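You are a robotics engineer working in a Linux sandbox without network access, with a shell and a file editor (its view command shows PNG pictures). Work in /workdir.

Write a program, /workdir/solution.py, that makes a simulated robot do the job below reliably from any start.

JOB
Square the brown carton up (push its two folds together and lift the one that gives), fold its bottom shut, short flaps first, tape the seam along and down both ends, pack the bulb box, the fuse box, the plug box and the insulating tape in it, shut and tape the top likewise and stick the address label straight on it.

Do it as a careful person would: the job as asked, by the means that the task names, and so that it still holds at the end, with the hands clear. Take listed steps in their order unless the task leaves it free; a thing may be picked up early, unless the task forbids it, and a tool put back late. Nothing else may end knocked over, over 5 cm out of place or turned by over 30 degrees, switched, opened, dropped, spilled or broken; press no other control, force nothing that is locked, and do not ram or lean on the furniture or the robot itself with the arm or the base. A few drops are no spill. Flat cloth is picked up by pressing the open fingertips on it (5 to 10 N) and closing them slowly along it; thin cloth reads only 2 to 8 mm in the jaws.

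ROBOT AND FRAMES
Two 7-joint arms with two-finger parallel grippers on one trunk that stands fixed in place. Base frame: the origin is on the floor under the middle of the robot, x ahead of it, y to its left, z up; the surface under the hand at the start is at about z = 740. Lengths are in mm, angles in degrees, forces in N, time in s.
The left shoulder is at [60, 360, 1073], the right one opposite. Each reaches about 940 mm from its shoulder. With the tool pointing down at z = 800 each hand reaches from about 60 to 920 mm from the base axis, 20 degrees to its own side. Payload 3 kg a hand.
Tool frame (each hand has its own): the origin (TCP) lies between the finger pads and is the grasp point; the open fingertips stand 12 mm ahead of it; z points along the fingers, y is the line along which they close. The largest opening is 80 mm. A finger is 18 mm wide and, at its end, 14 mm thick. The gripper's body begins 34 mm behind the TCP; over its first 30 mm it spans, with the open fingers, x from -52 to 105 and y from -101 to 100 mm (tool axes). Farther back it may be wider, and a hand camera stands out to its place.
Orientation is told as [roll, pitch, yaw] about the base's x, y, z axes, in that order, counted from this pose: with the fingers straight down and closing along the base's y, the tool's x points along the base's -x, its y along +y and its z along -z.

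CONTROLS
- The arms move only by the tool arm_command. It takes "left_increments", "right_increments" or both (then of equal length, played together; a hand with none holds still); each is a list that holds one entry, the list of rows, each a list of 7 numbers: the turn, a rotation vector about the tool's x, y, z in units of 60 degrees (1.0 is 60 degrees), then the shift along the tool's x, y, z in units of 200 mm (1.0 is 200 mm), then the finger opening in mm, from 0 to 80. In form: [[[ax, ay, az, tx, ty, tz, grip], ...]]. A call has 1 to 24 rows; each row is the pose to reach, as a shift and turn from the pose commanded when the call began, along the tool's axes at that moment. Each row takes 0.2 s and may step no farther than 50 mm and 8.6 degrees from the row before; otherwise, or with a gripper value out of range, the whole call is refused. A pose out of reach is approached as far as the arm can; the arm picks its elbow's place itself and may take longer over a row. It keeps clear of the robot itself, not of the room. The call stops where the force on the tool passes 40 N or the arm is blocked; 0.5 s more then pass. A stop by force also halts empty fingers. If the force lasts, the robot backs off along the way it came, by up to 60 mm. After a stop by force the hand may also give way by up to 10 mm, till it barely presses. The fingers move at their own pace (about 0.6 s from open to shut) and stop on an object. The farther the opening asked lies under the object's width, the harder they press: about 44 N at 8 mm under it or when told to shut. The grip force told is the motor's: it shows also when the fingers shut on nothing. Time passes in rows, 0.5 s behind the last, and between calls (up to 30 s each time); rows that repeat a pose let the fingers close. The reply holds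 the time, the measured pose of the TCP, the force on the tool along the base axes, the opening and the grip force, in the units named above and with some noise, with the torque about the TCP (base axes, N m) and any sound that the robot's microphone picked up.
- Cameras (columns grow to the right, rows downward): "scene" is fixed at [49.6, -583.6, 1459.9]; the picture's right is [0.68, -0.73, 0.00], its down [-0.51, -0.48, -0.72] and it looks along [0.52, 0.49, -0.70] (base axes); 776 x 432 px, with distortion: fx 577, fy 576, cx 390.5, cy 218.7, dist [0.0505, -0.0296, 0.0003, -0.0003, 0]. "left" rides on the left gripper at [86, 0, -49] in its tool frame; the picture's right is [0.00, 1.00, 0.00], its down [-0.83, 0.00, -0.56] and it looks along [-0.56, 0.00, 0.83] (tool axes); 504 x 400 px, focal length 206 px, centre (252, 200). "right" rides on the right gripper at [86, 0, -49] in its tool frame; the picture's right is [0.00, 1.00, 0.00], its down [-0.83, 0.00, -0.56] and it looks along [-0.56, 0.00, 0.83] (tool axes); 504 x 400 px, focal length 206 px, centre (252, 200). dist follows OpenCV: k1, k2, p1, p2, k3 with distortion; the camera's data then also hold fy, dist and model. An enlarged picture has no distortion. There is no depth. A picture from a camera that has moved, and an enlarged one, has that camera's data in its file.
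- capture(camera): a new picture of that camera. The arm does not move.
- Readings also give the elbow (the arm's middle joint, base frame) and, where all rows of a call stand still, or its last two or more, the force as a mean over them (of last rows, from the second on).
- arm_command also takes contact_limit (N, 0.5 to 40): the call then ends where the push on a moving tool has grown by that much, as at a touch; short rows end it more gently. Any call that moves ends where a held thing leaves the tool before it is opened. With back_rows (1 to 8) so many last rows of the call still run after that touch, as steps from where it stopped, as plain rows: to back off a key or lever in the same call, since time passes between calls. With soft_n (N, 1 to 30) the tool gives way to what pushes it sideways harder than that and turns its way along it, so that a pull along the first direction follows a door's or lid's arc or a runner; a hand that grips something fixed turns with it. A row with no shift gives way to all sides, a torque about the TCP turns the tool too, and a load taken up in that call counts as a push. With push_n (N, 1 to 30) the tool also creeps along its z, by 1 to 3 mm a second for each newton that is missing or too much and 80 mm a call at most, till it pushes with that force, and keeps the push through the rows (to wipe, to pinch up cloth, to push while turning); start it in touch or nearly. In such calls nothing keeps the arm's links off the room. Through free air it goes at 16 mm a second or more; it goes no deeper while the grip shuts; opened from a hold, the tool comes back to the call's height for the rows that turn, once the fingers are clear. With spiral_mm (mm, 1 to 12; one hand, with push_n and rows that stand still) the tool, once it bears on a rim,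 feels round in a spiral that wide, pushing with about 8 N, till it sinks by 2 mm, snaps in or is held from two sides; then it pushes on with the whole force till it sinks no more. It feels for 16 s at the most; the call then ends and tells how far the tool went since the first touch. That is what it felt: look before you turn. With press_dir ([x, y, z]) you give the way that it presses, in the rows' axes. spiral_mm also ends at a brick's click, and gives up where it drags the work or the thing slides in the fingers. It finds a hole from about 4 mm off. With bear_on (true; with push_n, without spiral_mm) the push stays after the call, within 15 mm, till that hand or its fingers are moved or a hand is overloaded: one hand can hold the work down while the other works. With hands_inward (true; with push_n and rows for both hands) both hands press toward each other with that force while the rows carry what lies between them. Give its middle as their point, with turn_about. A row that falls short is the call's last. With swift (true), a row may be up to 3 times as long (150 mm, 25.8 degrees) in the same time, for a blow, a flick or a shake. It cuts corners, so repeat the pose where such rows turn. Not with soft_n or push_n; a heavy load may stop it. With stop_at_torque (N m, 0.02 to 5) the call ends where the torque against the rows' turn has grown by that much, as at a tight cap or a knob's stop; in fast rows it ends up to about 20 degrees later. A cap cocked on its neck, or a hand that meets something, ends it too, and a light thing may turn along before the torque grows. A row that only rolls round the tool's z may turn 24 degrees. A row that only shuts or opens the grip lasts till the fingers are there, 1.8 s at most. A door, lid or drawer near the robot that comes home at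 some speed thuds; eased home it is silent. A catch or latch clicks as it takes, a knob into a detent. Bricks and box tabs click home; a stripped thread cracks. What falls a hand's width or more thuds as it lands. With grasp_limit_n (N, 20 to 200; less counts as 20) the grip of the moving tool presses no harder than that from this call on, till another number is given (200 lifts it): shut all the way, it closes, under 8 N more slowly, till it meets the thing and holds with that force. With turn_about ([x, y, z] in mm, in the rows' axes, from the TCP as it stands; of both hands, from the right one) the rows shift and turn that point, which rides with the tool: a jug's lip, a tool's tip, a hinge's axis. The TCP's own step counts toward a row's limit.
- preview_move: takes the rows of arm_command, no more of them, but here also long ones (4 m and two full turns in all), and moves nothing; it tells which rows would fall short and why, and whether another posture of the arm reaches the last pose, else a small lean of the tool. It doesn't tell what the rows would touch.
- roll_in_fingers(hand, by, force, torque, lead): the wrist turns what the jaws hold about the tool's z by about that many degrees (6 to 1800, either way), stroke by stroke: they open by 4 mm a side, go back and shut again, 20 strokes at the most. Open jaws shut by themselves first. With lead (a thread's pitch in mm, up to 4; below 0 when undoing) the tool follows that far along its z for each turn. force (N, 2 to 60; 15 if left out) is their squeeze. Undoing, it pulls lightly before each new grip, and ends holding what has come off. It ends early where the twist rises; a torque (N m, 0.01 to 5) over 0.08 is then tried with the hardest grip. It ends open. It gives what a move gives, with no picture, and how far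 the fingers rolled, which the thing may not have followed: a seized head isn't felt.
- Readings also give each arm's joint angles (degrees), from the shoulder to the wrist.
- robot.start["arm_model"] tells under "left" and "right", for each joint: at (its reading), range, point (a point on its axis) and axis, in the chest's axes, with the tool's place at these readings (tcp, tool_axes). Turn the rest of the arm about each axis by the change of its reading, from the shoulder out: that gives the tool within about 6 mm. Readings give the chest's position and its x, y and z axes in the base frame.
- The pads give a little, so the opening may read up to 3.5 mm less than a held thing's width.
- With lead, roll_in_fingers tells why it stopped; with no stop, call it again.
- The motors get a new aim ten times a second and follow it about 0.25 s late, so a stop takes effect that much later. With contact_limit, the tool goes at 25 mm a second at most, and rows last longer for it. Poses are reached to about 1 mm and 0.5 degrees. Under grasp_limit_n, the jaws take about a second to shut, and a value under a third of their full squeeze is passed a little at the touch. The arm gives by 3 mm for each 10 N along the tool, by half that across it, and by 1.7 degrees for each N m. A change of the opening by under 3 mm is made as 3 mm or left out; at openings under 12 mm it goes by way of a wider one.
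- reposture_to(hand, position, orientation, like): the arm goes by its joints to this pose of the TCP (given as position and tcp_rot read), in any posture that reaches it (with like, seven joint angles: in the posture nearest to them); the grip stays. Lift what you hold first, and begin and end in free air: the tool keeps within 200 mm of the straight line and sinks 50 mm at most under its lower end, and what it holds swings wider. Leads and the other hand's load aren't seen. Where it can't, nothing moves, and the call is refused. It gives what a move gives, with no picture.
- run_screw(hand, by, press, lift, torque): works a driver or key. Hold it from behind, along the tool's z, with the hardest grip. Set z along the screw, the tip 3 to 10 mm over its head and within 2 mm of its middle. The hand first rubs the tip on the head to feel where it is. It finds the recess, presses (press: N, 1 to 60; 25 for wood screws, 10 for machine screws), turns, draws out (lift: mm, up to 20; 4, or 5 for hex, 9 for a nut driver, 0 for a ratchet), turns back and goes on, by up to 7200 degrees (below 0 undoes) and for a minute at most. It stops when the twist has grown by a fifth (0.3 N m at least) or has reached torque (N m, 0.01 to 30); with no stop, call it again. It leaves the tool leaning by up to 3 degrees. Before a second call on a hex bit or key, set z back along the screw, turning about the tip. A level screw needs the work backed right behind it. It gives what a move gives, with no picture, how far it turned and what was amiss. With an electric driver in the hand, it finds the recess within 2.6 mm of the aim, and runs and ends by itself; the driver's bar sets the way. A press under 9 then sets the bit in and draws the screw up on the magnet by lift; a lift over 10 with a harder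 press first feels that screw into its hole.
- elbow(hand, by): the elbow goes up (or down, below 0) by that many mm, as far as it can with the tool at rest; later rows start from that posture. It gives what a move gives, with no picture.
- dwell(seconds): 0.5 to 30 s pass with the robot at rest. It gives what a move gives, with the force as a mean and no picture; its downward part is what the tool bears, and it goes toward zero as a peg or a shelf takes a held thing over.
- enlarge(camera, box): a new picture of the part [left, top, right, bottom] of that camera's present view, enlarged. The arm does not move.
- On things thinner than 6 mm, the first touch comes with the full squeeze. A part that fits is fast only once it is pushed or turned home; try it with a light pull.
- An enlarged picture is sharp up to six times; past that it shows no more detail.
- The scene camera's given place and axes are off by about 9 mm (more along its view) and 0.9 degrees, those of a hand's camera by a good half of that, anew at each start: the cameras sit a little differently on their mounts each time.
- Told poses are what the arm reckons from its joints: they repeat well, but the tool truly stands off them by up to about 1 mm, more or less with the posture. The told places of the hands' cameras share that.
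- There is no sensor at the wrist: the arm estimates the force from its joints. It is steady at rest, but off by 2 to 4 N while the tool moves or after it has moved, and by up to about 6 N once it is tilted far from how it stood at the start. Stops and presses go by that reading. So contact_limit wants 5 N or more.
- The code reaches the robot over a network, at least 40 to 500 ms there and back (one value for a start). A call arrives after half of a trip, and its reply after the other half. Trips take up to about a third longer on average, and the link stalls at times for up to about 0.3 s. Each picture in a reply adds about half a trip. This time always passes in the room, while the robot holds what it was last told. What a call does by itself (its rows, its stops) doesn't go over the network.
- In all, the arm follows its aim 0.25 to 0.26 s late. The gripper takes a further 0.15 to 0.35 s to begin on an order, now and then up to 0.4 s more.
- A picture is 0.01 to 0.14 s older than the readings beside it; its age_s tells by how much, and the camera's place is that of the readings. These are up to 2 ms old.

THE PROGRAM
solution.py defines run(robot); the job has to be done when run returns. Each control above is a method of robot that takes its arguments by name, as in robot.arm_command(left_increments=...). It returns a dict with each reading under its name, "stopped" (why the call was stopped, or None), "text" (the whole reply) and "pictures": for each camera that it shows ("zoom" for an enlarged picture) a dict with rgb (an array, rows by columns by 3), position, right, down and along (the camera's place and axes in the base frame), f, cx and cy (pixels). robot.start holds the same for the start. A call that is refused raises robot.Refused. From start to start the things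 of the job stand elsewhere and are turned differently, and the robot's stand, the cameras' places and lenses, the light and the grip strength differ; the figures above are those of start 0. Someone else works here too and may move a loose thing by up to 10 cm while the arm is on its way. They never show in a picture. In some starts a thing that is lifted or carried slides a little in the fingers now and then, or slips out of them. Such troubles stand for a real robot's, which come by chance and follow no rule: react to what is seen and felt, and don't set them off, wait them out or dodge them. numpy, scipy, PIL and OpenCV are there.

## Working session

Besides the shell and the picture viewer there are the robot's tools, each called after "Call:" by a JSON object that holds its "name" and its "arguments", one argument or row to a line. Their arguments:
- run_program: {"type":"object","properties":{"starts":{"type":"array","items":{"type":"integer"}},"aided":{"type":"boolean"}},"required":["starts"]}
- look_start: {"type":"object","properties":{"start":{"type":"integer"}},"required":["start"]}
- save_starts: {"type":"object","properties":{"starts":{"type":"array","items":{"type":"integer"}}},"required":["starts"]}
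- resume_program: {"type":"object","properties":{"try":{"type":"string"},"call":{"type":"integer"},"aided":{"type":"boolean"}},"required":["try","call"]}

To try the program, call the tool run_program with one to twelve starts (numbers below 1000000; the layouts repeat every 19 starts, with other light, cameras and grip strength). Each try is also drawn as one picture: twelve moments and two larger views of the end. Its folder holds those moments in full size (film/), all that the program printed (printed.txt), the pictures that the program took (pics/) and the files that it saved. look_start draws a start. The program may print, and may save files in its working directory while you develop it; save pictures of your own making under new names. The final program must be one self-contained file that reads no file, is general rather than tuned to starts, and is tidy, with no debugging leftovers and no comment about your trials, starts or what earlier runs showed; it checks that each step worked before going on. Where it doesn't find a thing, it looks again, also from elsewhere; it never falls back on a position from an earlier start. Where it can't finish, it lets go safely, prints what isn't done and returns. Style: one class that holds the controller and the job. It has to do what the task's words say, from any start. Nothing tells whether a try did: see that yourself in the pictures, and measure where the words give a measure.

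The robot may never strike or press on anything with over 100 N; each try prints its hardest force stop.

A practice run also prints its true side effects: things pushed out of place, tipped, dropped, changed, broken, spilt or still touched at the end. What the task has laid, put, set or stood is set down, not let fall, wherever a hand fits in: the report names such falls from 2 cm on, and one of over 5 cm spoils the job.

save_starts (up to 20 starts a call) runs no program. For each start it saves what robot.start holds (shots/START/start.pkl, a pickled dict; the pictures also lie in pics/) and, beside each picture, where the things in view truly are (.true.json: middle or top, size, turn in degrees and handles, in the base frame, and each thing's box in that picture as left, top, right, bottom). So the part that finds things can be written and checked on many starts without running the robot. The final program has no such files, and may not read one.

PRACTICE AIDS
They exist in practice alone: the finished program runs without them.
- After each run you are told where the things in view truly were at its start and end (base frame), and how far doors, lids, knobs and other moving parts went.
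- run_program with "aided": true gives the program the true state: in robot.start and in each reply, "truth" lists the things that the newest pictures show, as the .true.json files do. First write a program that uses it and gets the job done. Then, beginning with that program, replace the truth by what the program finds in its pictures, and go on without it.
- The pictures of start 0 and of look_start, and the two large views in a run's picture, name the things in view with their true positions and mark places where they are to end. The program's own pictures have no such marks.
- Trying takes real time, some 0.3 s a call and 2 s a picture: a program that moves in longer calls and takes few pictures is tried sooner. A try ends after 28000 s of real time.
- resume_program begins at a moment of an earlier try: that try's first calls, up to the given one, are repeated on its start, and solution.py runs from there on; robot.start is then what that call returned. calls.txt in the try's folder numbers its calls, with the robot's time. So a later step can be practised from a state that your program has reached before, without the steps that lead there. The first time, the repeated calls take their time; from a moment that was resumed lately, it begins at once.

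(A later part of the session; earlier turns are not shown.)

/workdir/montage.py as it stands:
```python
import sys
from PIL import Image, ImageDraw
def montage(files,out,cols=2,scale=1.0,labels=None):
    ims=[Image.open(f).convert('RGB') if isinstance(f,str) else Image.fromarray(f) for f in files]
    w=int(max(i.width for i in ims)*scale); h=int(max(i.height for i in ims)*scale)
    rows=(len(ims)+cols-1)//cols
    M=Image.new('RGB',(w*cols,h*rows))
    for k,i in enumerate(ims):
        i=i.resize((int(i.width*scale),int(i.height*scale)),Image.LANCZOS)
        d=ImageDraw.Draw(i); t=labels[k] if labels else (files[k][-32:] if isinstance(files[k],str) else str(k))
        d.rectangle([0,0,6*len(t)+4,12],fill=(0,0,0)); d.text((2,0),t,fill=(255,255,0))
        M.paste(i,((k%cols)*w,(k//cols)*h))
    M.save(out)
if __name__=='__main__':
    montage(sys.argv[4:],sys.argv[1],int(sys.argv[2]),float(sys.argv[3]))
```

View /workdir/v/a.png

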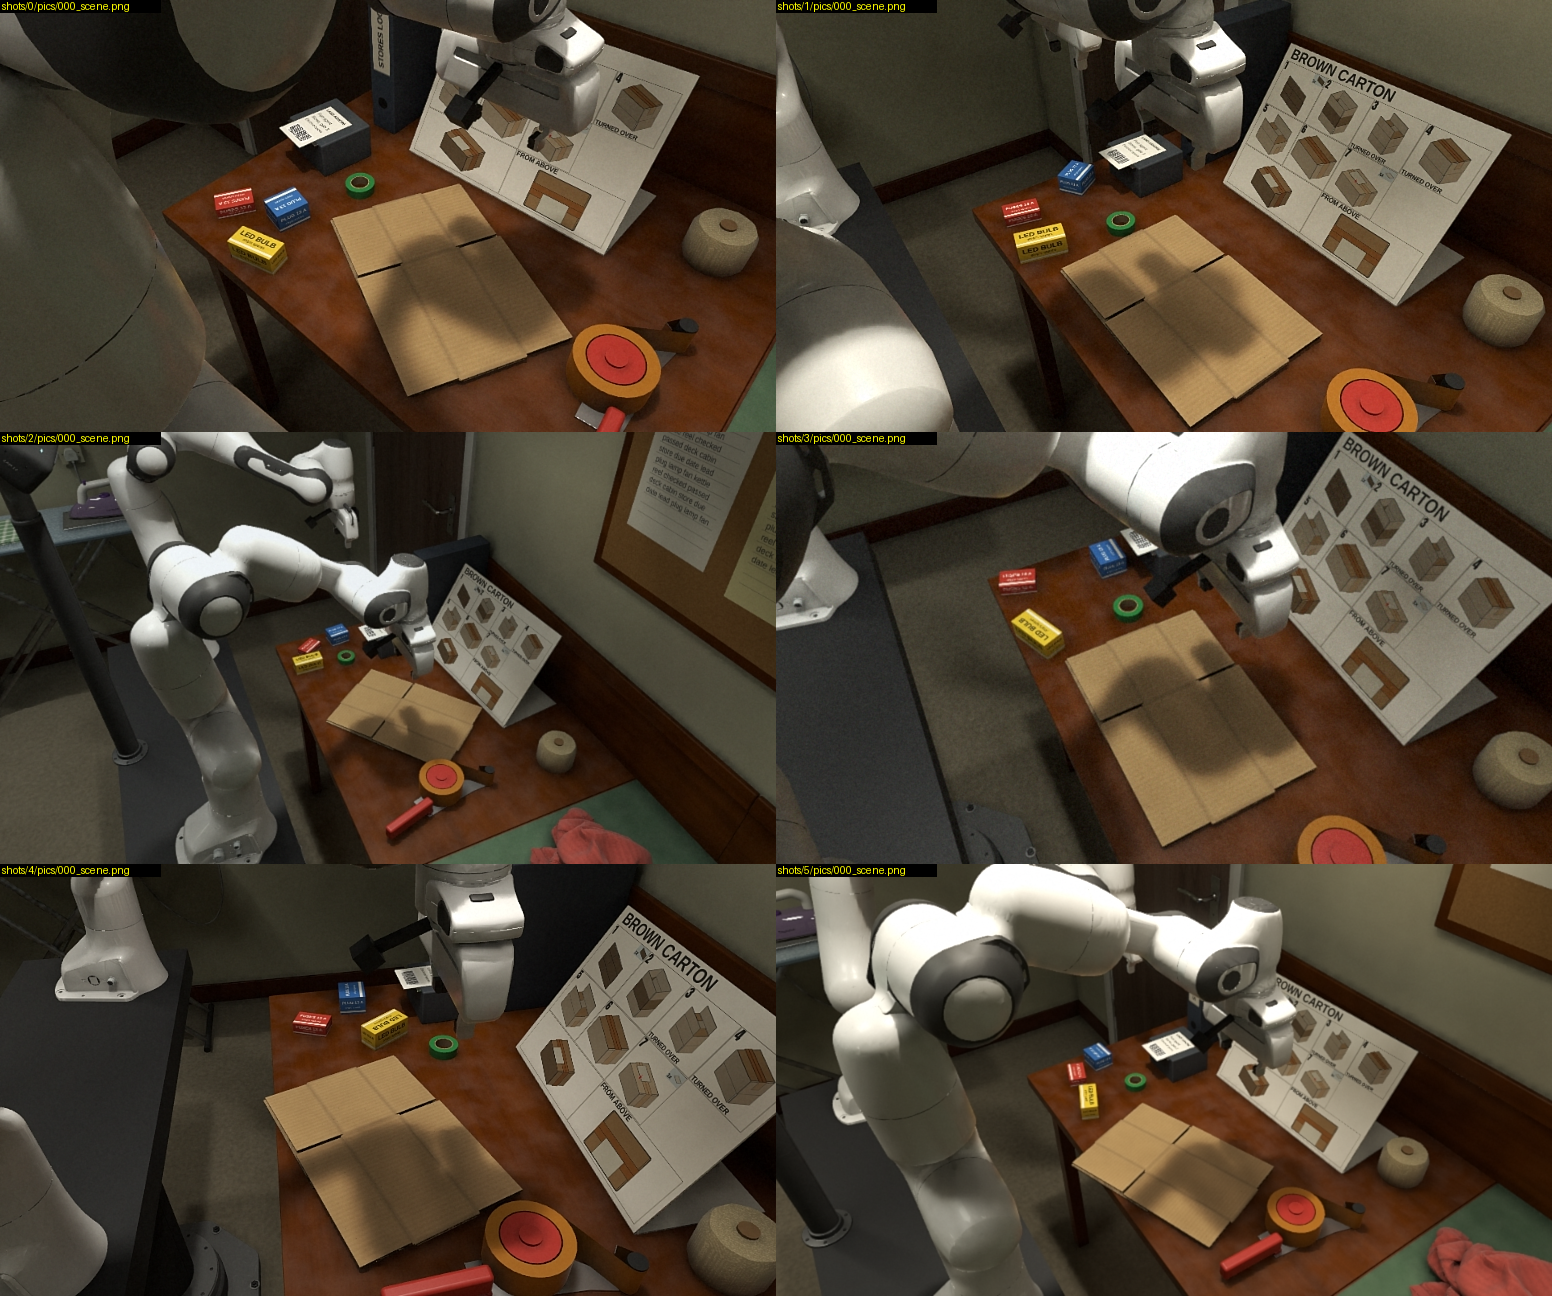

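View /workdir/v/b.png

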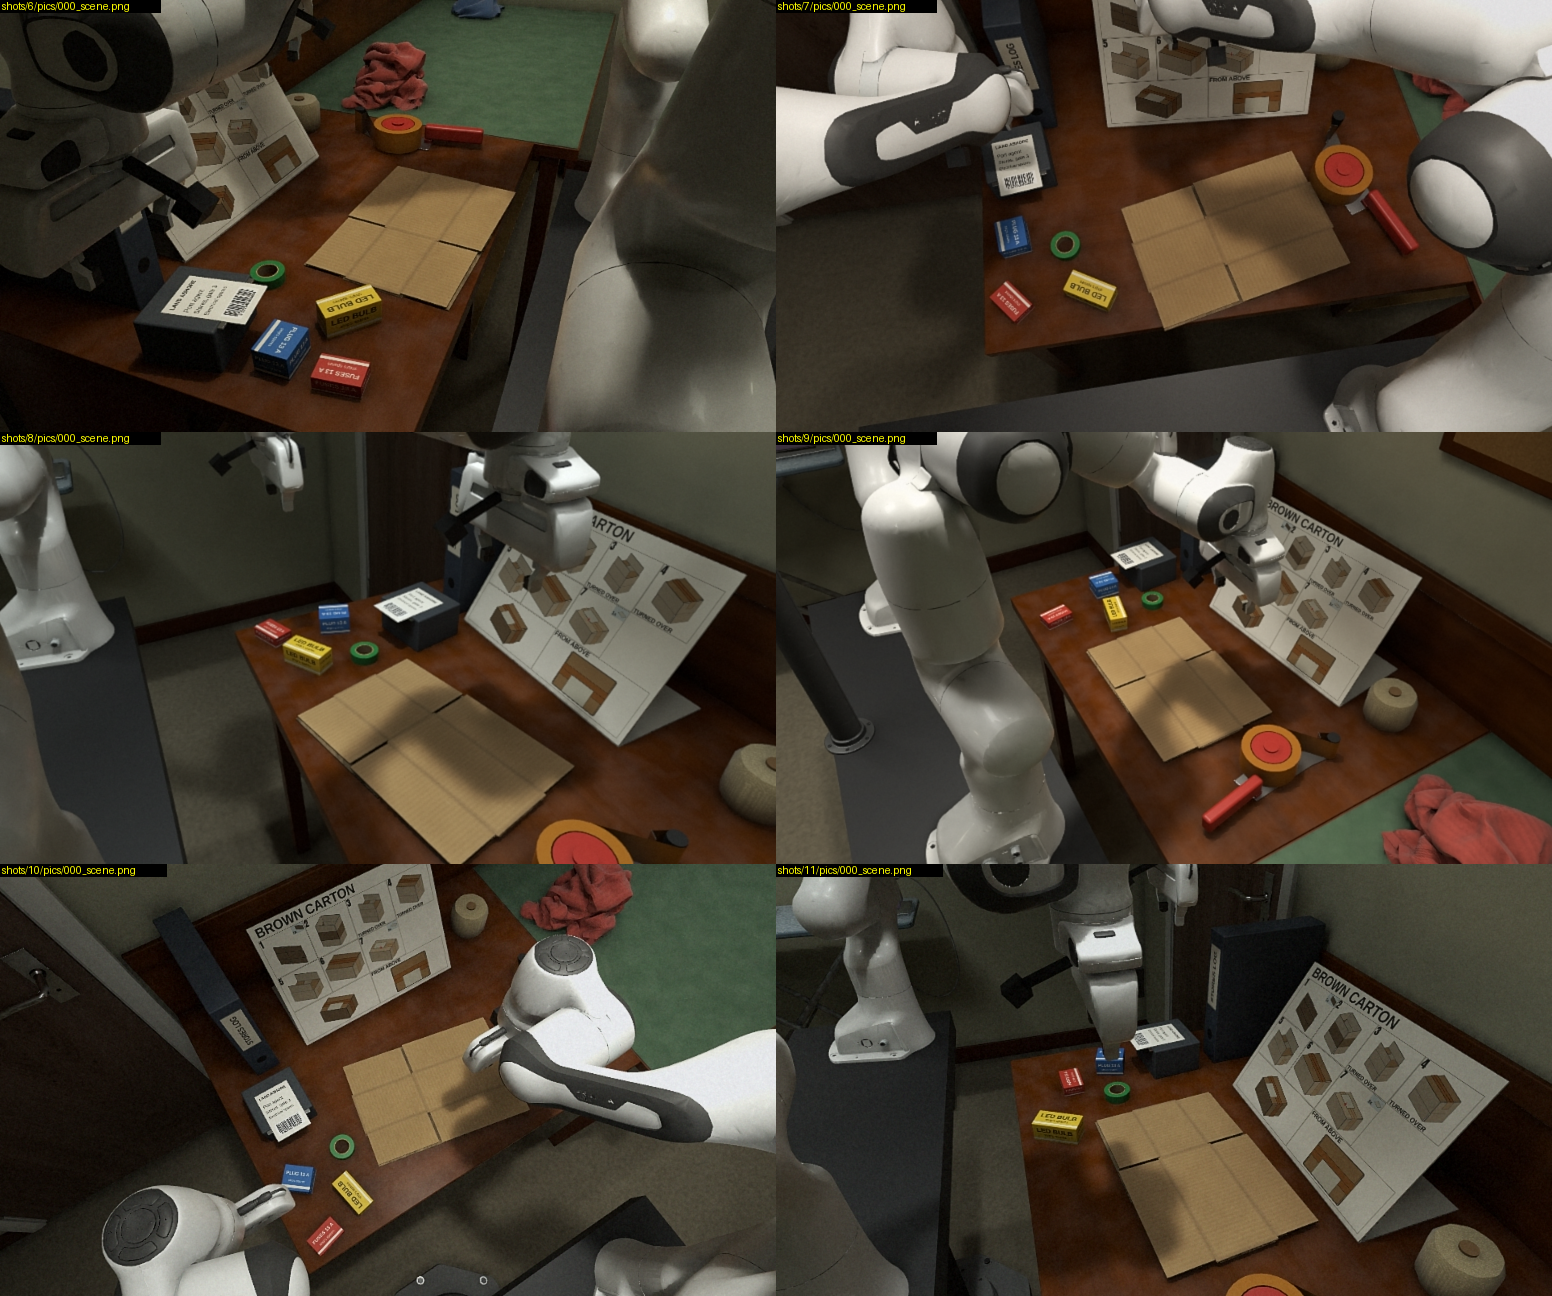

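View /workdir/v/c.png

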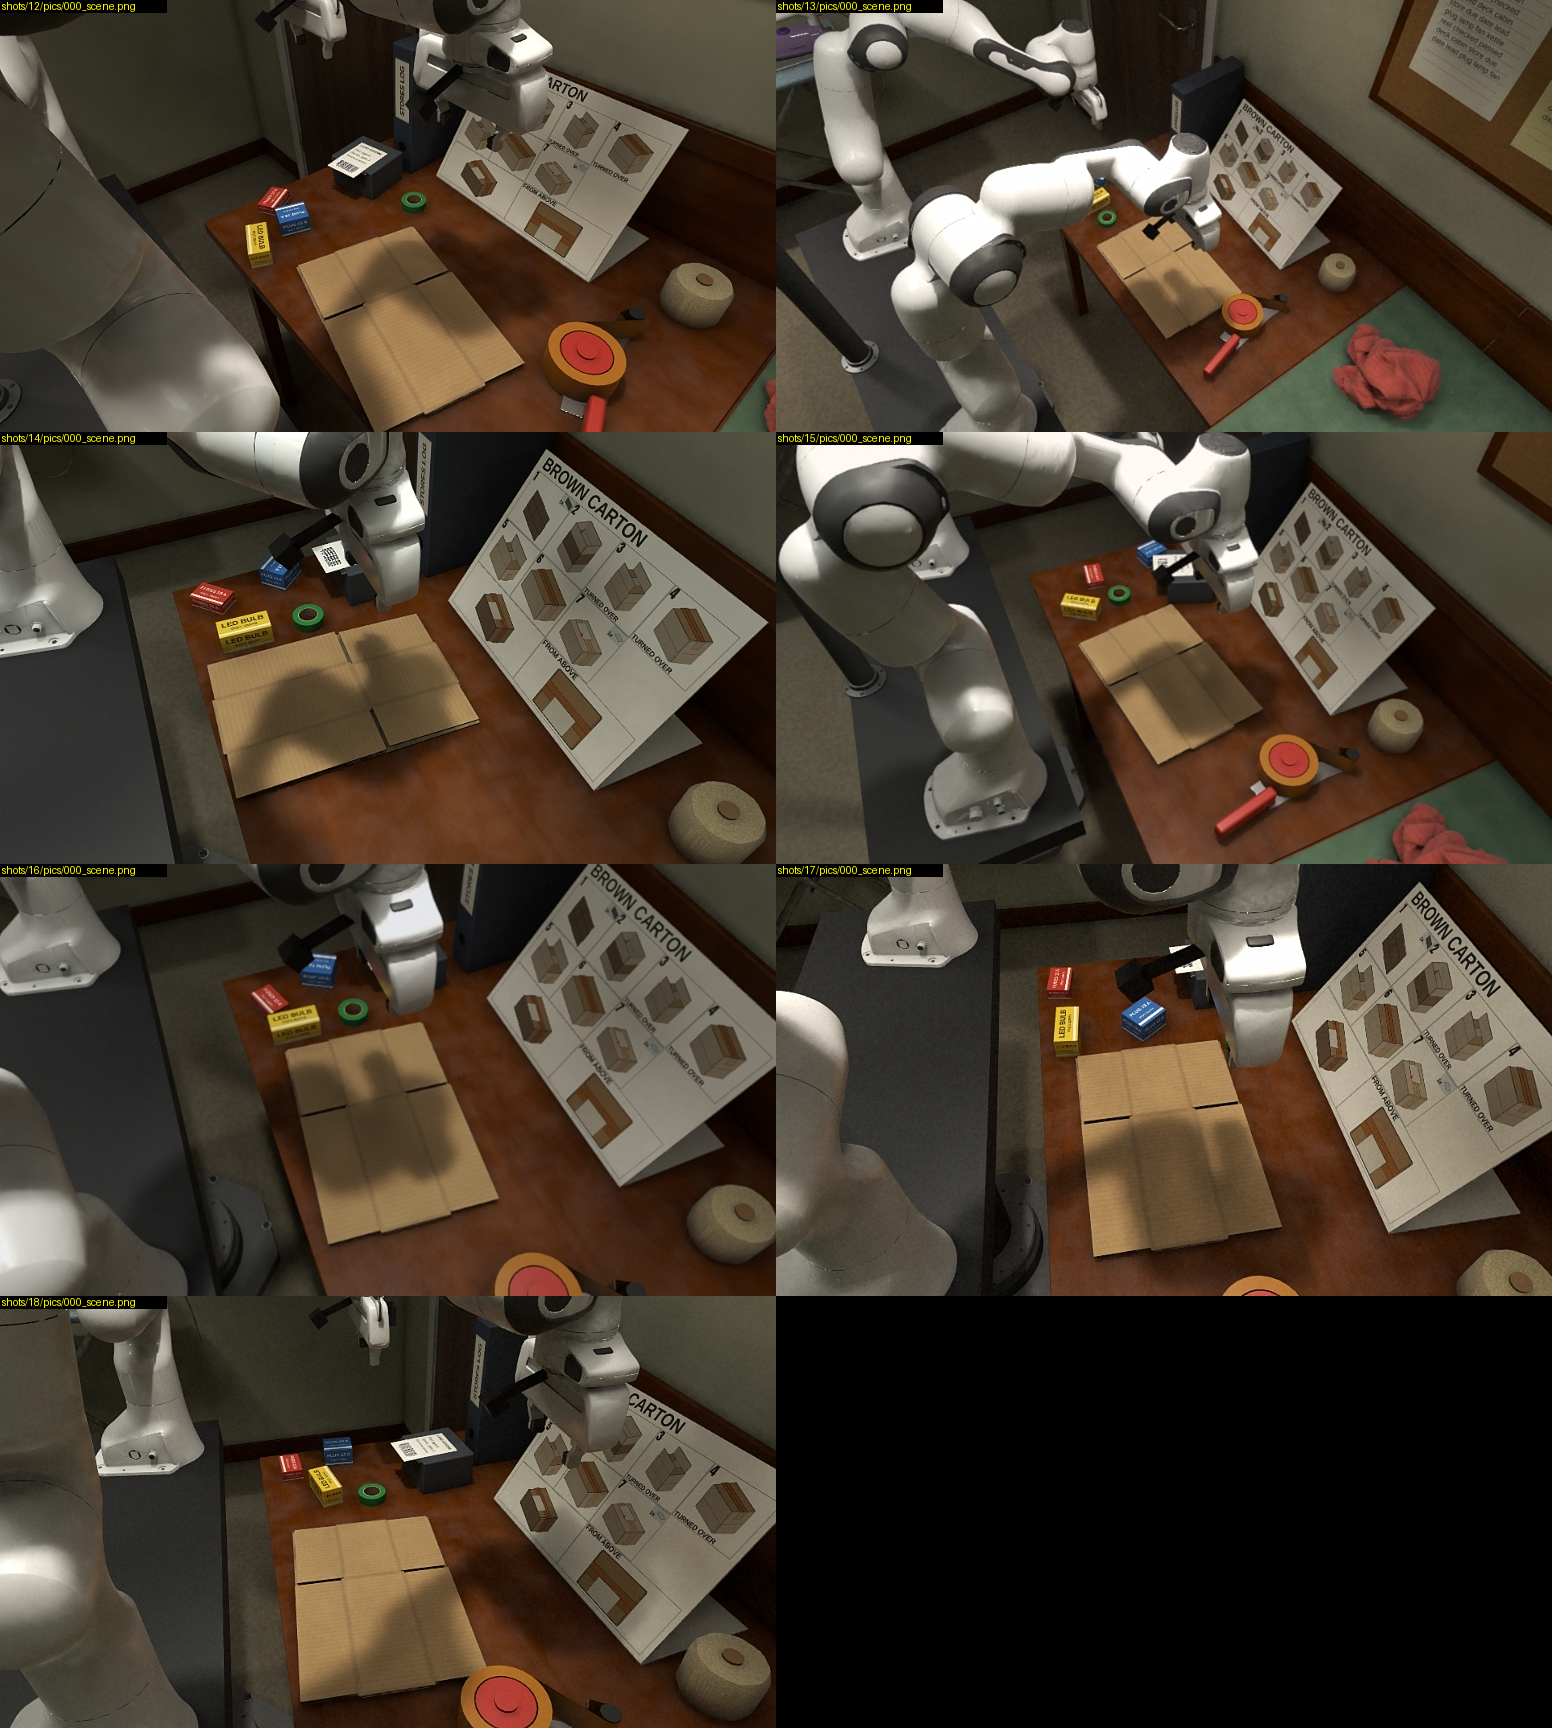

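```bash
cd /workdir; python3 -c "
import json,pickle
for s in range(19):
    T={}
    for c in ['scene','left','right']:
        for t in json.load(open(f'shots/{s}/pics/000_{c}.true.json'))['things']: T[t['name']]=t
    d=pickle.load(open(f'shots/{s}/start.pkl','rb'))
    print('==',s,'L',d['left_position'],'R',d['right_position'],'chest',d['chest position'], 'cam', d['pictures']['scene']['position'], d['pictures']['scene']['f'],d['pictures']['left']['f'],d['pictures']['left']['rgb'].shape)
    print('   ',' | '.join(f\"{n[:12]} {[int(x) for x in t.get('centre',t.get('top'))]} {[int(x) for x in t['size']]} {int(t['yaw'])}\" for n,t in T.items() if 'size' in t))
"

```

```text
== 0 L [582.1, 257.3, 1042.2] R [564.1, -277.4, 1032.7] chest [-0.2, 0.0, 1073.1] cam [  49.6 -583.6 1459.9] 577.0 206.2 (400, 504, 3)
    brown carton [550, -158, 742] [220, 101, 4] -116 | bulb box [347, 17, 760] [85, 40, 40] -76 | brown carton [510, -139, 818] [208, 138] -116 | fuse box [394, 146, 752] [66, 42, 24] 150 | plug box [441, 56, 760] [60, 52, 40] 168 | insulating t [579, 14, 749] [54, 53, 19] 107 | address labe [592, 142, 815] [76, 114, 0] -101 | label feeder [618, 137, 777] [120, 118, 75] -101
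== 1 L [518.5, 129.2, 1025.7] R [460.2, -258.9, 1058.2] chest [-0.1, -0.0, 1073.0] cam [ 110.1 -720.5 1413.6] 542.5 206.2 (400, 504, 3)
    brown carton [483, -180, 742] [220, 101, 4] -90 | bulb box [356, -7, 760] [85, 40, 40] -16 | brown carton [438, -180, 818] [208, 138] -90 | fuse box [368, 104, 752] [66, 42, 24] -15 | plug box [505, 132, 760] [60, 52, 40] 32 | insulating t [505, -36, 749] [54, 53, 19] -77 | address labe [608, 75, 815] [76, 114, 0] -90 | label feeder [634, 75, 777] [120, 118, 75] -90
== 2 L [555.3, 301.4, 1074.6] R [517.5, -251.9, 1017.6] chest [0.0, -0.1, 1073.1] cam [   55.  -1206.2  1914.5] 577.0 206.2 (400, 504, 3)
    brown carton [506, -113, 742] [220, 101, 4] -53 | bulb box [366, 139, 760] [85, 40, 40] -1 | brown carton [471, -140, 818] [208, 138] -53 | fuse box [394, 218, 752] [66, 42, 24] 35 | plug box [495, 236, 760] [60, 52, 40] 6 | insulating t [486, 127, 749] [54, 53, 19] -88 | address labe [608, 143, 815] [76, 114, 0] -88 | red tape gun [494, -457, 769] [307, 125, 58] 16
== 3 L [563.7, 167.7, 1054.0] R [586.3, -219.6, 978.1] chest [0.2, -0.1, 1072.8] cam [ 285.1 -643.8 1509.5] 577.0 206.2 (400, 504, 3)
    brown carton [533, -130, 742] [220, 101, 4] -90 | bulb box [385, 41, 760] [85, 40, 40] 112 | brown carton [488, -130, 818] [208, 138] -90 | fuse box [397, 190, 752] [66, 42, 24] -20 | plug box [570, 162, 760] [60, 52, 40] 89 | insulating t [552, 32, 749] [54, 53, 19] -89 | address labe [658, 125, 815] [76, 114, 0] -90
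== 4 L [596.6, 142.1, 1070.7] R [572.3, -327.7, 1042.8] chest [-0.1, 0.1, 1073.1] cam [ 399.1 -852.2 1381.3] 564.3 206.2 (400, 504, 3)
    brown carton [484, -167, 742] [220, 101, 4] -72 | bulb box [563, 40, 760] [85, 40, 40] -148 | brown carton [441, -180, 818] [208, 138] -72 | fuse box [430, 95, 752] [66, 42, 24] -23 | plug box [518, 166, 760] [60, 52, 40] 86 | insulating t [663, -24, 749] [54, 53, 19] -44 | address labe [665, 130, 815] [76, 114, 0] -87 | label feeder [691, 131, 777] [120, 118, 75] -87 | red tape gun [611, -485, 769] [307, 125, 58] 3
== 5 L [639.8, 222.4, 999.0] R [582.1, -331.1, 1069.3] chest [0.2, -0.1, 1073.0] cam [  25.4 -947.8 1691.2] 577.0 206.2 (400, 504, 3)
    bulb box [429, 35, 760] [85, 40, 40] -114 | brown carton [422, -187, 818] [208, 138] -70 | fuse box [455, 156, 752] [66, 42, 24] -109 | plug box [531, 182, 760] [60, 52, 40] 94 | insulating t [567, 45, 749] [54, 53, 19] -177 | address labe [676, 57, 815] [76, 114, 0] -92 | label feeder [702, 56, 777] [120, 118, 75] -92 | box file [913, 115, 890] [60, 240, 300] -88 | red tape gun [569, -509, 769] [307, 125, 58] -3 | carton leafl [870, -244, 873] [420, 193, 265] -87
== 6 L [512.1, 329.6, 1002.1] R [663.6, -210.4, 998.0] chest [-0.1, 0.2, 1073.2] cam [ 113.2  674.3 1332.1] 577.0 206.2 (400, 504, 3)
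    brown carton [387, -90, 742] [220, 101, 4] -94 | bulb box [397, 98, 760] [85, 40, 40] 47 | brown carton [343, -87, 818] [208, 138] -94 | fuse box [360, 204, 752] [66, 42, 24] 7 | plug box [449, 198, 760] [60, 52, 40] 91 | insulating t [556, 58, 749] [54, 53, 19] -54 | address labe [544, 194, 815] [76, 114, 0] -80 | carton leafl [786, -145, 873] [420, 193, 265] -94 | label feeder [570, 199, 777] [120, 118, 75] -80 | box file [813, 165, 890] [60, 240, 300] -88 | twine spool [788, -475, 779] [92, 92, 78] 90 | red tape gun [503, -487, 769] [307, 125, 58] 8
== 7 L [547.4, 223.5, 990.3] R [640.7, -148.0, 1019.0] chest [-0.2, 0.1, 1073.0] cam [  55.2    4.2 1691.1] 532.6 206.2 (400, 504, 3)
    bulb box [327, 94, 760] [85, 40, 40] 59 | brown carton [341, -116, 819] [208, 138] -79 | fuse box [331, 236, 752] [66, 42, 24] 39 | plug box [452, 228, 760] [60, 52, 40] -172 | insulating t [424, 134, 749] [54, 53, 19] 46 | address labe [574, 203, 815] [76, 114, 0] -83 | label feeder [600, 206, 777] [120, 118, 75] -83 | carton leafl [757, -188, 873] [420, 193, 265] -94 | box file [813, 165, 890] [60, 240, 300] -88 | red tape gun [451, -428, 769] [307, 125, 58] 19
== 8 L [469.6, 213.0, 1016.6] R [627.4, -251.7, 1045.0] chest [0.1, 0.0, 1073.1] cam [ 212.5 -730.6 1351.5] 526.1 206.2 (400, 504, 3)
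    brown carton [521, -150, 742] [220, 101, 4] -77 | bulb box [446, 64, 760] [85, 40, 40] -59 | brown carton [478, -160, 818] [208, 138] -77 | fuse box [413, 178, 752] [66, 42, 24] -68 | plug box [539, 159, 760] [60, 52, 40] 160 | insulating t [549, 32, 749] [54, 53, 19] -160 | address labe [661, 60, 815] [76, 114, 0] -80
== 9 L [635.3, 245.0, 1047.8] R [547.6, -247.1, 995.4] chest [-0.1, 0.2, 1072.9] cam [  20.5 -931.1 1637.7] 577.0 206.2 (400, 504, 3)
    brown carton [461, -103, 742] [220, 101, 4] -90 | bulb box [444, 76, 760] [85, 40, 40] 78 | brown carton [416, -104, 818] [208, 138] -90 | fuse box [318, 143, 752] [66, 42, 24] -169 | plug box [469, 197, 760] [60, 52, 40] 178 | insulating t [554, 91, 749] [54, 53, 19] -35 | address labe [571, 205, 815] [76, 114, 0] -86 | box file [813, 165, 890] [60, 240, 300] -88 | label feeder [597, 207, 777] [120, 118, 75] -86 | carton leafl [793, -189, 873] [420, 193, 265] -83
== 10 L [492.3, 208.7, 1004.2] R [532.0, -341.5, 977.7] chest [0.0, 0.1, 1072.9] cam [ 357.9   17.  1722.9] 446.6 206.2 (400, 504, 3)
    brown carton [612, -171, 742] [220, 101, 4] -101 | bulb box [487, 34, 760] [85, 40, 40] 12 | brown carton [568, -163, 818] [208, 138] -101 | fuse box [443, 124, 752] [66, 42, 24] -75 | plug box [573, 118, 760] [60, 52, 40] -128 | insulating t [587, 5, 749] [54, 53, 19] 146 | address labe [708, 75, 815] [76, 114, 0] -90 | red tape gun [607, -581, 769] [307, 125, 58] 10
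== 11 L [663.1, 116.0, 1071.7] R [432.1, -286.4, 1056.8] chest [0.1, 0.1, 1073.2] cam [ 334.4 -823.4 1369.8] 476.1 206.2 (400, 504, 3)
    brown carton [573, -191, 742] [220, 101, 4] -86 | bulb box [369, -106, 760] [85, 40, 40] -29 | brown carton [528, -194, 818] [208, 138] -86 | fuse box [417, 44, 752] [66, 42, 24] 91 | plug box [513, 85, 760] [60, 52, 40] -19 | insulating t [502, -21, 749] [54, 53, 19] -123 | address labe [614, 72, 815] [76, 114, 0] -85 | box file [863, 65, 890] [60, 240, 300] -88 | label feeder [640, 74, 777] [120, 118, 75] -85
== 12 L [562.2, 185.1, 1041.1] R [522.1, -279.7, 1070.7] chest [0.0, 0.2, 1073.0] cam [  53.7 -678.1 1420.1] 488.2 206.2 (400, 504, 3)
    brown carton [424, -189, 742] [220, 101, 4] -104 | bulb box [297, 30, 760] [85, 40, 40] -114 | brown carton [381, -178, 818] [208, 138] -104 | fuse box [392, 141, 752] [66, 42, 24] 32 | plug box [387, 53, 760] [60, 52, 40] 161 | insulating t [622, -60, 749] [54, 53, 19] -52 | address labe [575, 74, 815] [76, 114, 0] -79 | label feeder [601, 79, 777] [120, 118, 75] -79 | box file [813, 65, 890] [60, 240, 300] -88
== 13 L [652.4, 237.5, 985.1] R [589.2, -330.6, 1057.1] chest [0.1, 0.0, 1072.8] cam [  67.3 -963.3 2124.6] 577.0 206.2 (400, 504, 3)
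    brown carton [621, -154, 742] [220, 101, 4] -91 | bulb box [577, 95, 760] [85, 40, 40] 3 | brown carton [576, -153, 818] [208, 138] -91 | fuse box [505, 190, 752] [66, 42, 24] -87 | plug box [640, 180, 760] [60, 52, 40] -59 | insulating t [575, 22, 749] [54, 53, 19] -105 | address labe [738, 99, 815] [76, 114, 0] -82 | label feeder [764, 103, 777] [120, 118, 75] -82 | red tape gun [653, -494, 769] [307, 125, 58] 14
== 14 L [471.8, 308.5, 977.0] R [482.1, -57.9, 1002.2] chest [0.1, 0.3, 1073.0] cam [ 287.5 -556.6 1463.5] 577.0 206.2 (400, 504, 3)
    bulb box [343, 160, 760] [85, 40, 40] -4 | brown carton [520, 24, 818] [208, 138] 177 | fuse box [312, 276, 752] [66, 42, 24] -47 | plug box [444, 294, 760] [60, 52, 40] -137 | insulating t [453, 160, 749] [54, 53, 19] 90 | address labe [558, 225, 815] [76, 114, 0] -90 | label feeder [584, 225, 777] [120, 118, 75] -90
== 15 L [554.0, 155.5, 999.9] R [496.0, -315.1, 1039.2] chest [-0.1, -0.1, 1073.1] cam [ 119.6 -954.1 1759. ] 577.0 206.2 (400, 504, 3)
    brown carton [427, -180, 742] [220, 101, 4] -83 | bulb box [330, 7, 760] [85, 40, 40] -36 | brown carton [383, -186, 818] [208, 138] -83 | fuse box [395, 105, 752] [66, 42, 24] -99 | plug box [560, 116, 760] [60, 52, 40] -168 | insulating t [430, 17, 749] [54, 53, 19] 88 | address labe [575, -6, 815] [76, 114, 0] -111 | label feeder [599, -15, 777] [120, 118, 75] -111 | box file [813, 65, 890] [60, 240, 300] -88
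== 16 L [508.6, 113.9, 1023.4] R [465.0, -228.9, 1061.6] chest [-0.0, 0.0, 1073.0] cam [ 279.9 -686.3 1537. ] 577.0 206.2 (400, 504, 3)
    brown carton [476, -148, 742] [220, 101, 4] -96 | bulb box [393, 10, 760] [85, 40, 40] -4 | brown carton [431, -143, 818] [208, 138] -96 | fuse box [368, 87, 752] [66, 42, 24] -72 | plug box [477, 128, 760] [60, 52, 40] 150 | insulating t [503, 10, 749] [54, 53, 19] 90 | address labe [608, 75, 815] [76, 114, 0] -90 | label feeder [634, 75, 777] [120, 118, 75] -90
== 17 L [531.3, 204.0, 981.7] R [475.8, -299.8, 1063.4] chest [-0.0, 0.1, 1073.1] cam [ 344.9 -717.1 1476.9] 577.0 206.2 (400, 504, 3)
    brown carton [433, -130, 742] [220, 101, 4] -90 | bulb box [299, 27, 760] [85, 40, 40] 84 | brown carton [388, -130, 818] [208, 138] -90 | fuse box [293, 169, 752] [66, 42, 24] 81 | plug box [434, 36, 760] [60, 52, 40] 38 | insulating t [594, -35, 749] [54, 53, 19] 126 | address labe [558, 125, 815] [76, 114, 0] -90 | label feeder [584, 125, 777] [120, 118, 75] -90 | box file [813, 115, 890] [60, 240, 300] -88
== 18 L [489.3, 230.1, 983.6] R [635.9, -231.4, 1014.1] chest [-0.0, -0.2, 1073.1] cam [ 263.8 -790.1 1379.2] 546.0 206.2 (400, 504, 3)
    brown carton [406, -115, 742] [220, 101, 4] -95 | bulb box [368, 110, 760] [85, 40, 40] 101 | brown carton [362, -111, 818] [208, 138] -95 | fuse box [310, 211, 752] [66, 42, 24] -88 | plug box [416, 237, 760] [60, 52, 40] -5 | insulating t [454, 72, 749] [54, 53, 19] 72 | address labe [573, 119, 815] [76, 114, 0] -84 | carton leafl [800, -195, 873] [420, 193, 265] -85 | label feeder [599, 121, 777] [120, 118, 75] -84 | box file [813, 165, 890] [60, 240, 300] -88 | red tape gun [464, -468, 769] [307, 125, 58] 9
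```

```bash
cd /workdir; cat > base.py <<'E'
import numpy as np
import cv2
from scipy.spatial.transform import Rotation as Rot

R0 = np.diag([-1.0, 1.0, -1.0])
UP = np.array([0.0, 0.0, 1.0])
def V(*a): return np.array(a, float)
def unit(v): 
    v=np.asarray(v,float); return v/np.linalg.norm(v)
def rpy(r=0, p=0, y=0):
    return Rot.from_euler('xyz', [r, p, y], degrees=True).as_matrix() @ R0
def to_rpy(R): return Rot.from_matrix(R @ R0).as_euler('xyz', degrees=True)
def rot(axis, deg): return Rot.from_rotvec(unit(axis)*np.radians(deg)).as_matrix()
def frame(z, y):
    z=unit(z); y=np.asarray(y,float); y=unit(y-z*(y@z)); return np.column_stack([np.cross(y,z),y,z])
def frame_zx(z, x):
    z=unit(z); x=np.asarray(x,float); x=unit(x-z*(x@z)); return np.column_stack([x,np.cross(z,x),z])

class Base:
    def __init__(s, robot):
        s.robot=robot; s.last=robot.start
        s.cmd={h:s.pose(h) for h in ('left','right')}
        s.grip={h:min(80.,float(s.last[h+'_gripper_width'])) for h in ('left','right')}
    def pose(s,h):
        return V(*s.last[h+'_position']), rpy(*s.last[h+'_tcp_rot'])
    def say(s,tag=''):
        r=s.last
        print(tag,'t',r['time'],r['stopped'] or '', *[f"\n   {h[0]} {r[h+'_position']} {r[h+'_tcp_rot']} F{r[h+'_force']} T{r[h+'_torque']} w{r[h+'_gripper_width']} g{r[h+'_grip_force']} q{[int(x) for x in r[h+'_joint angles']]}" for h in ('left','right')])
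    def send(s, paths, **kw):
        """paths: hand -> list of (p,R,grip), one per row"""
        n=max(len(p) for p in paths.values())
        paths={h:p+[p[-1]]*(n-len(p)) for h,p in paths.items()}
        for i in range(0,n,24):
            args={}
            for h,path in paths.items():
                p0,Ra=s.cmd[h]
                args[h+'_increments']=[[[*map(float,np.degrees(Rot.from_matrix(Ra.T@R).as_rotvec())/60),*map(float,Ra.T@(p-p0)/200),float(g)] for p,R,g in path[i:i+24]]]
            s.last=s.robot.arm_command(**args,**kw)
            for h,path in paths.items():
                p,R,g=path[min(n,i+24)-1]
                s.cmd[h]=s.pose(h) if s.last['stopped'] else (p,R); s.grip[h]=g
            if s.last['stopped']: return False
        return True
    def go(s, step=40, turn=8, hold=0, kw={}, **goals):
        """goals: hand=(p,R,grip) or list of such; None keeps"""
        goals={h:(g if isinstance(g,list) else [g]) for h,g in goals.items()}
        K=max(len(g) for g in goals.values())
        cur={h:(*s.cmd[h],s.grip[h]) for h in goals}
        paths={h:[] for h in goals}
        for k in range(K):
            nxt={}; n=1
            for h,g in goals.items():
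                w=g[min(k,len(g)-1)]; w=tuple(w)+(None,)*(3-len(w))
                nxt[h]=tuple(c if x is None else x for x,c in zip(w,cur[h]))
                d=np.linalg.norm(nxt[h][0]-cur[h][0]); a=np.degrees(Rot.from_matrix(cur[h][1].T@nxt[h][1]).magnitude())
                n=max(n,int(np.ceil(d/step)),int(np.ceil(a/turn)))
            for h in goals:
                rv=Rot.from_matrix(cur[h][1].T@nxt[h][1]).as_rotvec()
                for i in range(1,n+1):
                    t=i/n
                    paths[h].append((cur[h][0]+t*(np.asarray(nxt[h][0],float)-cur[h][0]),cur[h][1]@Rot.from_rotvec(rv*t).as_matrix(),nxt[h][2]))
            cur=nxt
        for h in paths: paths[h]+= [paths[h][-1]]*hold
        return s.send(paths,**kw)
    def cap(s,c):
        s.last=s.robot.capture(camera=c); return s.last['pictures'][c]
    def zoom(s,c,box):
        return s.robot.enlarge(camera=c,box=box)['pictures']['zoom']

def project(pic,P):
    d=np.asarray(P,float)-pic['position']
    z=d@pic['along']; x=d@pic['right']/z; y=d@pic['down']/z
    if 'dist' in pic:
        k1,k2,p1,p2,k3=pic['dist'][:5]; r=x*x+y*y; k=1+r*(k1+r*(k2+r*k3))
        x,y=x*k+2*p1*x*y+p2*(r+2*x*x), y*k+p1*(r+2*y*y)+2*p2*x*y
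    return np.stack([pic['cx']+pic['f']*x,pic['cy']+pic.get('fy',pic['f'])*y],-1)
E
cat > mk.sh <<'E'
#!/bin/bash
cat base.py "$@" > solution.py
E
chmod +x mk.sh
cat > e1.py <<'E'
def run(robot):
    s=Base(robot)
    s.go(right=(V(600,-200,1050),rpy(0,-25,0)),left=(V(560,130,960),rpy(0,20,0)))
    s.say()
    print(s.last['text'], s.last['pictures'].keys())
    s.cap('right'); s.zoom('right',[100,100,400,338])
    s.cap('left'); 
    s.go(right=(V(560,-480,900),rpy(0,34,0)),left=(V(500,130,830),rpy(0,-20,0)))
    s.say()
    s.cap('right'); s.zoom('right',[130,50,380,250]);s.cap('left'); s.zoom('left',[130,50,380,250])
    s.go(right=(V(560,-330,850),rpy(0,-10,-90)))
    s.say()
    s.cap('right');  s.zoom('right',[130,50,380,250])
    s.cap('scene')
E
./mk.sh e1.py
```

```text
(no output)
```

Call:
{"name": "run_program", "arguments": {
  "starts": [5],
  "aided": true
}}

```text
start 5: the program ran to its end; ended at 9 s after 13 calls; force stops 0; side effects: none; picture: runs/002_start5/film.png
truly, at the start (base frame, mm): bulb box middle [429.0, 35.0, 760.0], turned -114.0 degrees; brown carton inside top [422.0, -187.0, 818.0], turned -70.0 degrees; fuse box middle [455.0, 156.0, 752.0], turned -109.0 degrees; plug box middle [531.0, 182.0, 760.0], turned 94.0 degrees; insulating tape middle [567.0, 45.0, 749.0], turned -177.0 degrees; address label middle [676.0, 57.0, 815.0], turned -92.0 degrees; label feeder middle [702.0, 56.0, 777.0], turned -92.0 degrees; box file middle [913.0, 115.0, 890.0], turned -88.0 degrees; brown carton back top flap middle [599.0, -282.0, 751.0], turned to 0.0 degrees (shut 90.0, open 0.0); brown carton back wall middle [515.0, -313.0, 751.0], turned to 178.0 degrees (shut 90.0, open 0.0); brown carton right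 wall middle [528.0, -346.0, 744.0], turned to 2.0 degrees (shut 90.0, open 0.0); red tape gun middle [569.0, -509.0, 769.0], turned -3.0 degrees; brown carton back bottom flap middle [432.0, -343.0, 751.0], turned to 0.0 degrees (shut 90.0, open 0.0); brown carton right bottom flap middle [448.0, -375.0, 744.0], turned to -0.0 degrees (shut 90.0, open 0.0); brown carton front top flap middle [547.0, -141.0, 742.0], turned to 0.0 degrees (shut 90.0, open 0.0); carton leaflet middle [870.0, -244.0, 873.0], turned -87.0 degrees
truly, at the end (base frame, mm): bulb box middle [429.0, 35.0, 760.0], turned -114.0 degrees; brown carton inside top [422.0, -187.0, 818.0], turned -70.0 degrees; fuse box middle [455.0, 156.0, 752.0], turned -109.0 degrees; plug box middle [531.0, 182.0, 760.0], turned 94.0 degrees; insulating tape middle [567.0, 45.0, 749.0], turned -177.0 degrees; address label middle [676.0, 57.0, 815.0], turned -92.0 degrees; brown carton back wall middle [515.0, -313.0, 751.0], turned to 178.0 degrees (shut 90.0, open 0.0); brown carton right wall middle [528.0, -346.0, 744.0], turned to 2.0 degrees (shut 90.0, open 0.0); brown carton back top flap middle [599.0, -282.0, 751.0], turned to 0.0 degrees (shut 90.0, open 0.0); brown carton right bottom flap middle [448.0, -375.0, 744.0], turned to -0.0 degrees (shut 90.0, open 0.0); brown carton back bottom flap middle [432.0, -343.0, 751.0], turned to 0.0 degrees (shut 90.0, open 0.0); red tape gun middle [569.0, -509.0, 769.0], turned -3.0 degrees; brown carton front top flap middle [547.0, -141.0, 742.0], turned to 0.0 degrees (shut 90.0, open 0.0); label feeder middle [702.0, 56.0, 777.0], turned -92.0 degrees; brown carton left wall middle [452.0, -139.0, 748.0], turned to 2.0 degrees (shut 90.0, open 0.0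); brown carton left top flap middle [532.0, -110.0, 748.0], turned to 0.0 degrees (shut 90.0, open 0.0)
truly, parts that move: brown carton back top flap turns from 90 (shut) to 0 (open) degrees: 0 at the start, 0 to 0 on the way, 0 at the end; brown carton back wall turns from 90 (shut) to 0 (open) degrees: 178 at the start, 178 to 178 on the way, 178 at the end; brown carton right wall turns from 90 (shut) to 0 (open) degrees: 2 at the start, 2 to 2 on the way, 2 at the end; brown carton back bottom flap turns from 90 (shut) to 0 (open) degrees: 0 at the start, 0 to 0 on the way, 0 at the end; brown carton right bottom flap turns from 90 (shut) to 0 (open) degrees: -0 at the start, -0 to -0 on the way, -0 at the end; brown carton front top flap turns from 90 (shut) to 0 (open) degrees: 0 at the start, 0 to 0 on the way, 0 at the end; brown carton left top flap turns from 90 (shut) to 0 (open) degrees: 0 at the start, 0 to 0 on the way, 0 at the end; brown carton left wall turns from 90 (shut) to 0 (open) degrees: 2 at the start, 2 to 2 on the way, 2 at the end
 t 1.6  
   l [560.1, 129.6, 960.1] [-0.1, 20.1, -0.2] F[-1.2, 0.9, 0.4] T[-0.05, -0.14, 0.04] w80.0 g0.2 q[13, 18, 9, 109, 5, 71, 20] 
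   r [599.6, -200.2, 1050.3] [-0.3, -24.9, 0.2] F[-0.3, 0.9, 0.6] T[-0.02, 0.09, -0.08] w80.0 g0.0 q[5, -4, 11, 135, -14, 25, 28]
time: 1.6
left_position: [560.1, 129.6, 960.1]
left_tcp_rot: [-0.1, 20.1, -0.2]
left_force: [-1.2, 0.9, 0.4]
left_torque: [-0.05, -0.14, 0.04]
left_gripper_width: 80.0
left_grip_force: 0.2
left_joint angles: [13.5, 18.2, 9.6, 109.0, 5.0, 71.6, 20.5]
left_elbow: [228.0, 306.0, 1347.9]
right_position: [599.6, -200.2, 1050.3]
right_tcp_rot: [-0.3, -24.9, 0.2]
right_force: [-0.3, 0.9, 0.6]
right_torque: [-0.02, 0.09, -0.08]
right_gripper_width: 80.0
right_grip_force: 0.0
right_joint angles: [5.0, -4.8, 11.8, 135.6, -14.4, 25.9, 28.5]
right_elbow: [112.1, -338.1, 1394.9]
left joints allow a turn about the tool's z of: [270.0, -100.0]
right joints allow a turn about the tool's z of: [90.0, -240.0]
chest position: [0.2, -0.2, 1073.0]
chest axes: [[1.0, 0.0, 0.0], [0.0, 1.0, 0.0001], [0.0, -0.0001, 1.0]] dict_keys([])
 t 4.4  
   l [499.3, 130.3, 830.7] [0.0, -20.4, 0.0] F[-1.0, 0.1, -0.4] T[0.0, 0.02, -0.2] w80.0 g0.1 q[45, 18, -23, 143, -52, 1, 76] 
   r [559.1, -479.7, 900.1] [0.1, 34.1, 0.1] F[-0.4, 1.4, -3.0] T[-0.01, 0.26, -0.06] w80.0 g0.1 q[-7, 26, -3, 106, -4, 81, -9]
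 t 8.2  
   l [499.7, 129.9, 830.2] [0.1, -20.2, 0.0] F[0.4, 0.2, 0.9] T[-0.11, 0.24, -0.04] w80.0 g0.0 q[45, 18, -22, 143, -52, 1, 76] 
   r [559.6, -330.0, 849.6] [0.1, -10.1, -90.2] F[0.7, -0.6, -2.2] T[0.07, 0.16, -0.02] w80.0 g0.1 q[20, 15, -14, 136, -12, 29, 106]
```

```bash
cd /workdir; ls runs/002_start5 runs/002_start5/pics; cat runs/002_start5/calls.txt; python3 montage.py v/a.png 3 1 runs/002_start5/pics/*.png
```

```text
runs/002_start5:
calls.txt
film
film.png
pics
printed.txt
solution.py

runs/002_start5/pics:
000_left.json
000_left.png
000_right.json
000_right.png
000_scene.json
000_scene.png
002_right.json
002_right.png
003_zoom.json
003_zoom.png
004_left.json
004_left.png
006_right.json
006_right.png
007_zoom.json
007_zoom.png
008_left.json
008_left.png
009_zoom.json
009_zoom.png
012_right.json
012_right.png
013_zoom.json
013_zoom.png
014_scene.json
014_scene.png
1 1.6 s arm_command
2 1.6 s capture
3 1.8 s enlarge
4 1.9 s capture
5 4.4 s arm_command
6 4.5 s capture
7 4.6 s enlarge
8 4.7 s capture
9 4.8 s enlarge
10 8.2 s arm_command
11 8.3 s capture
12 8.4 s enlarge
13 8.6 s capture
```

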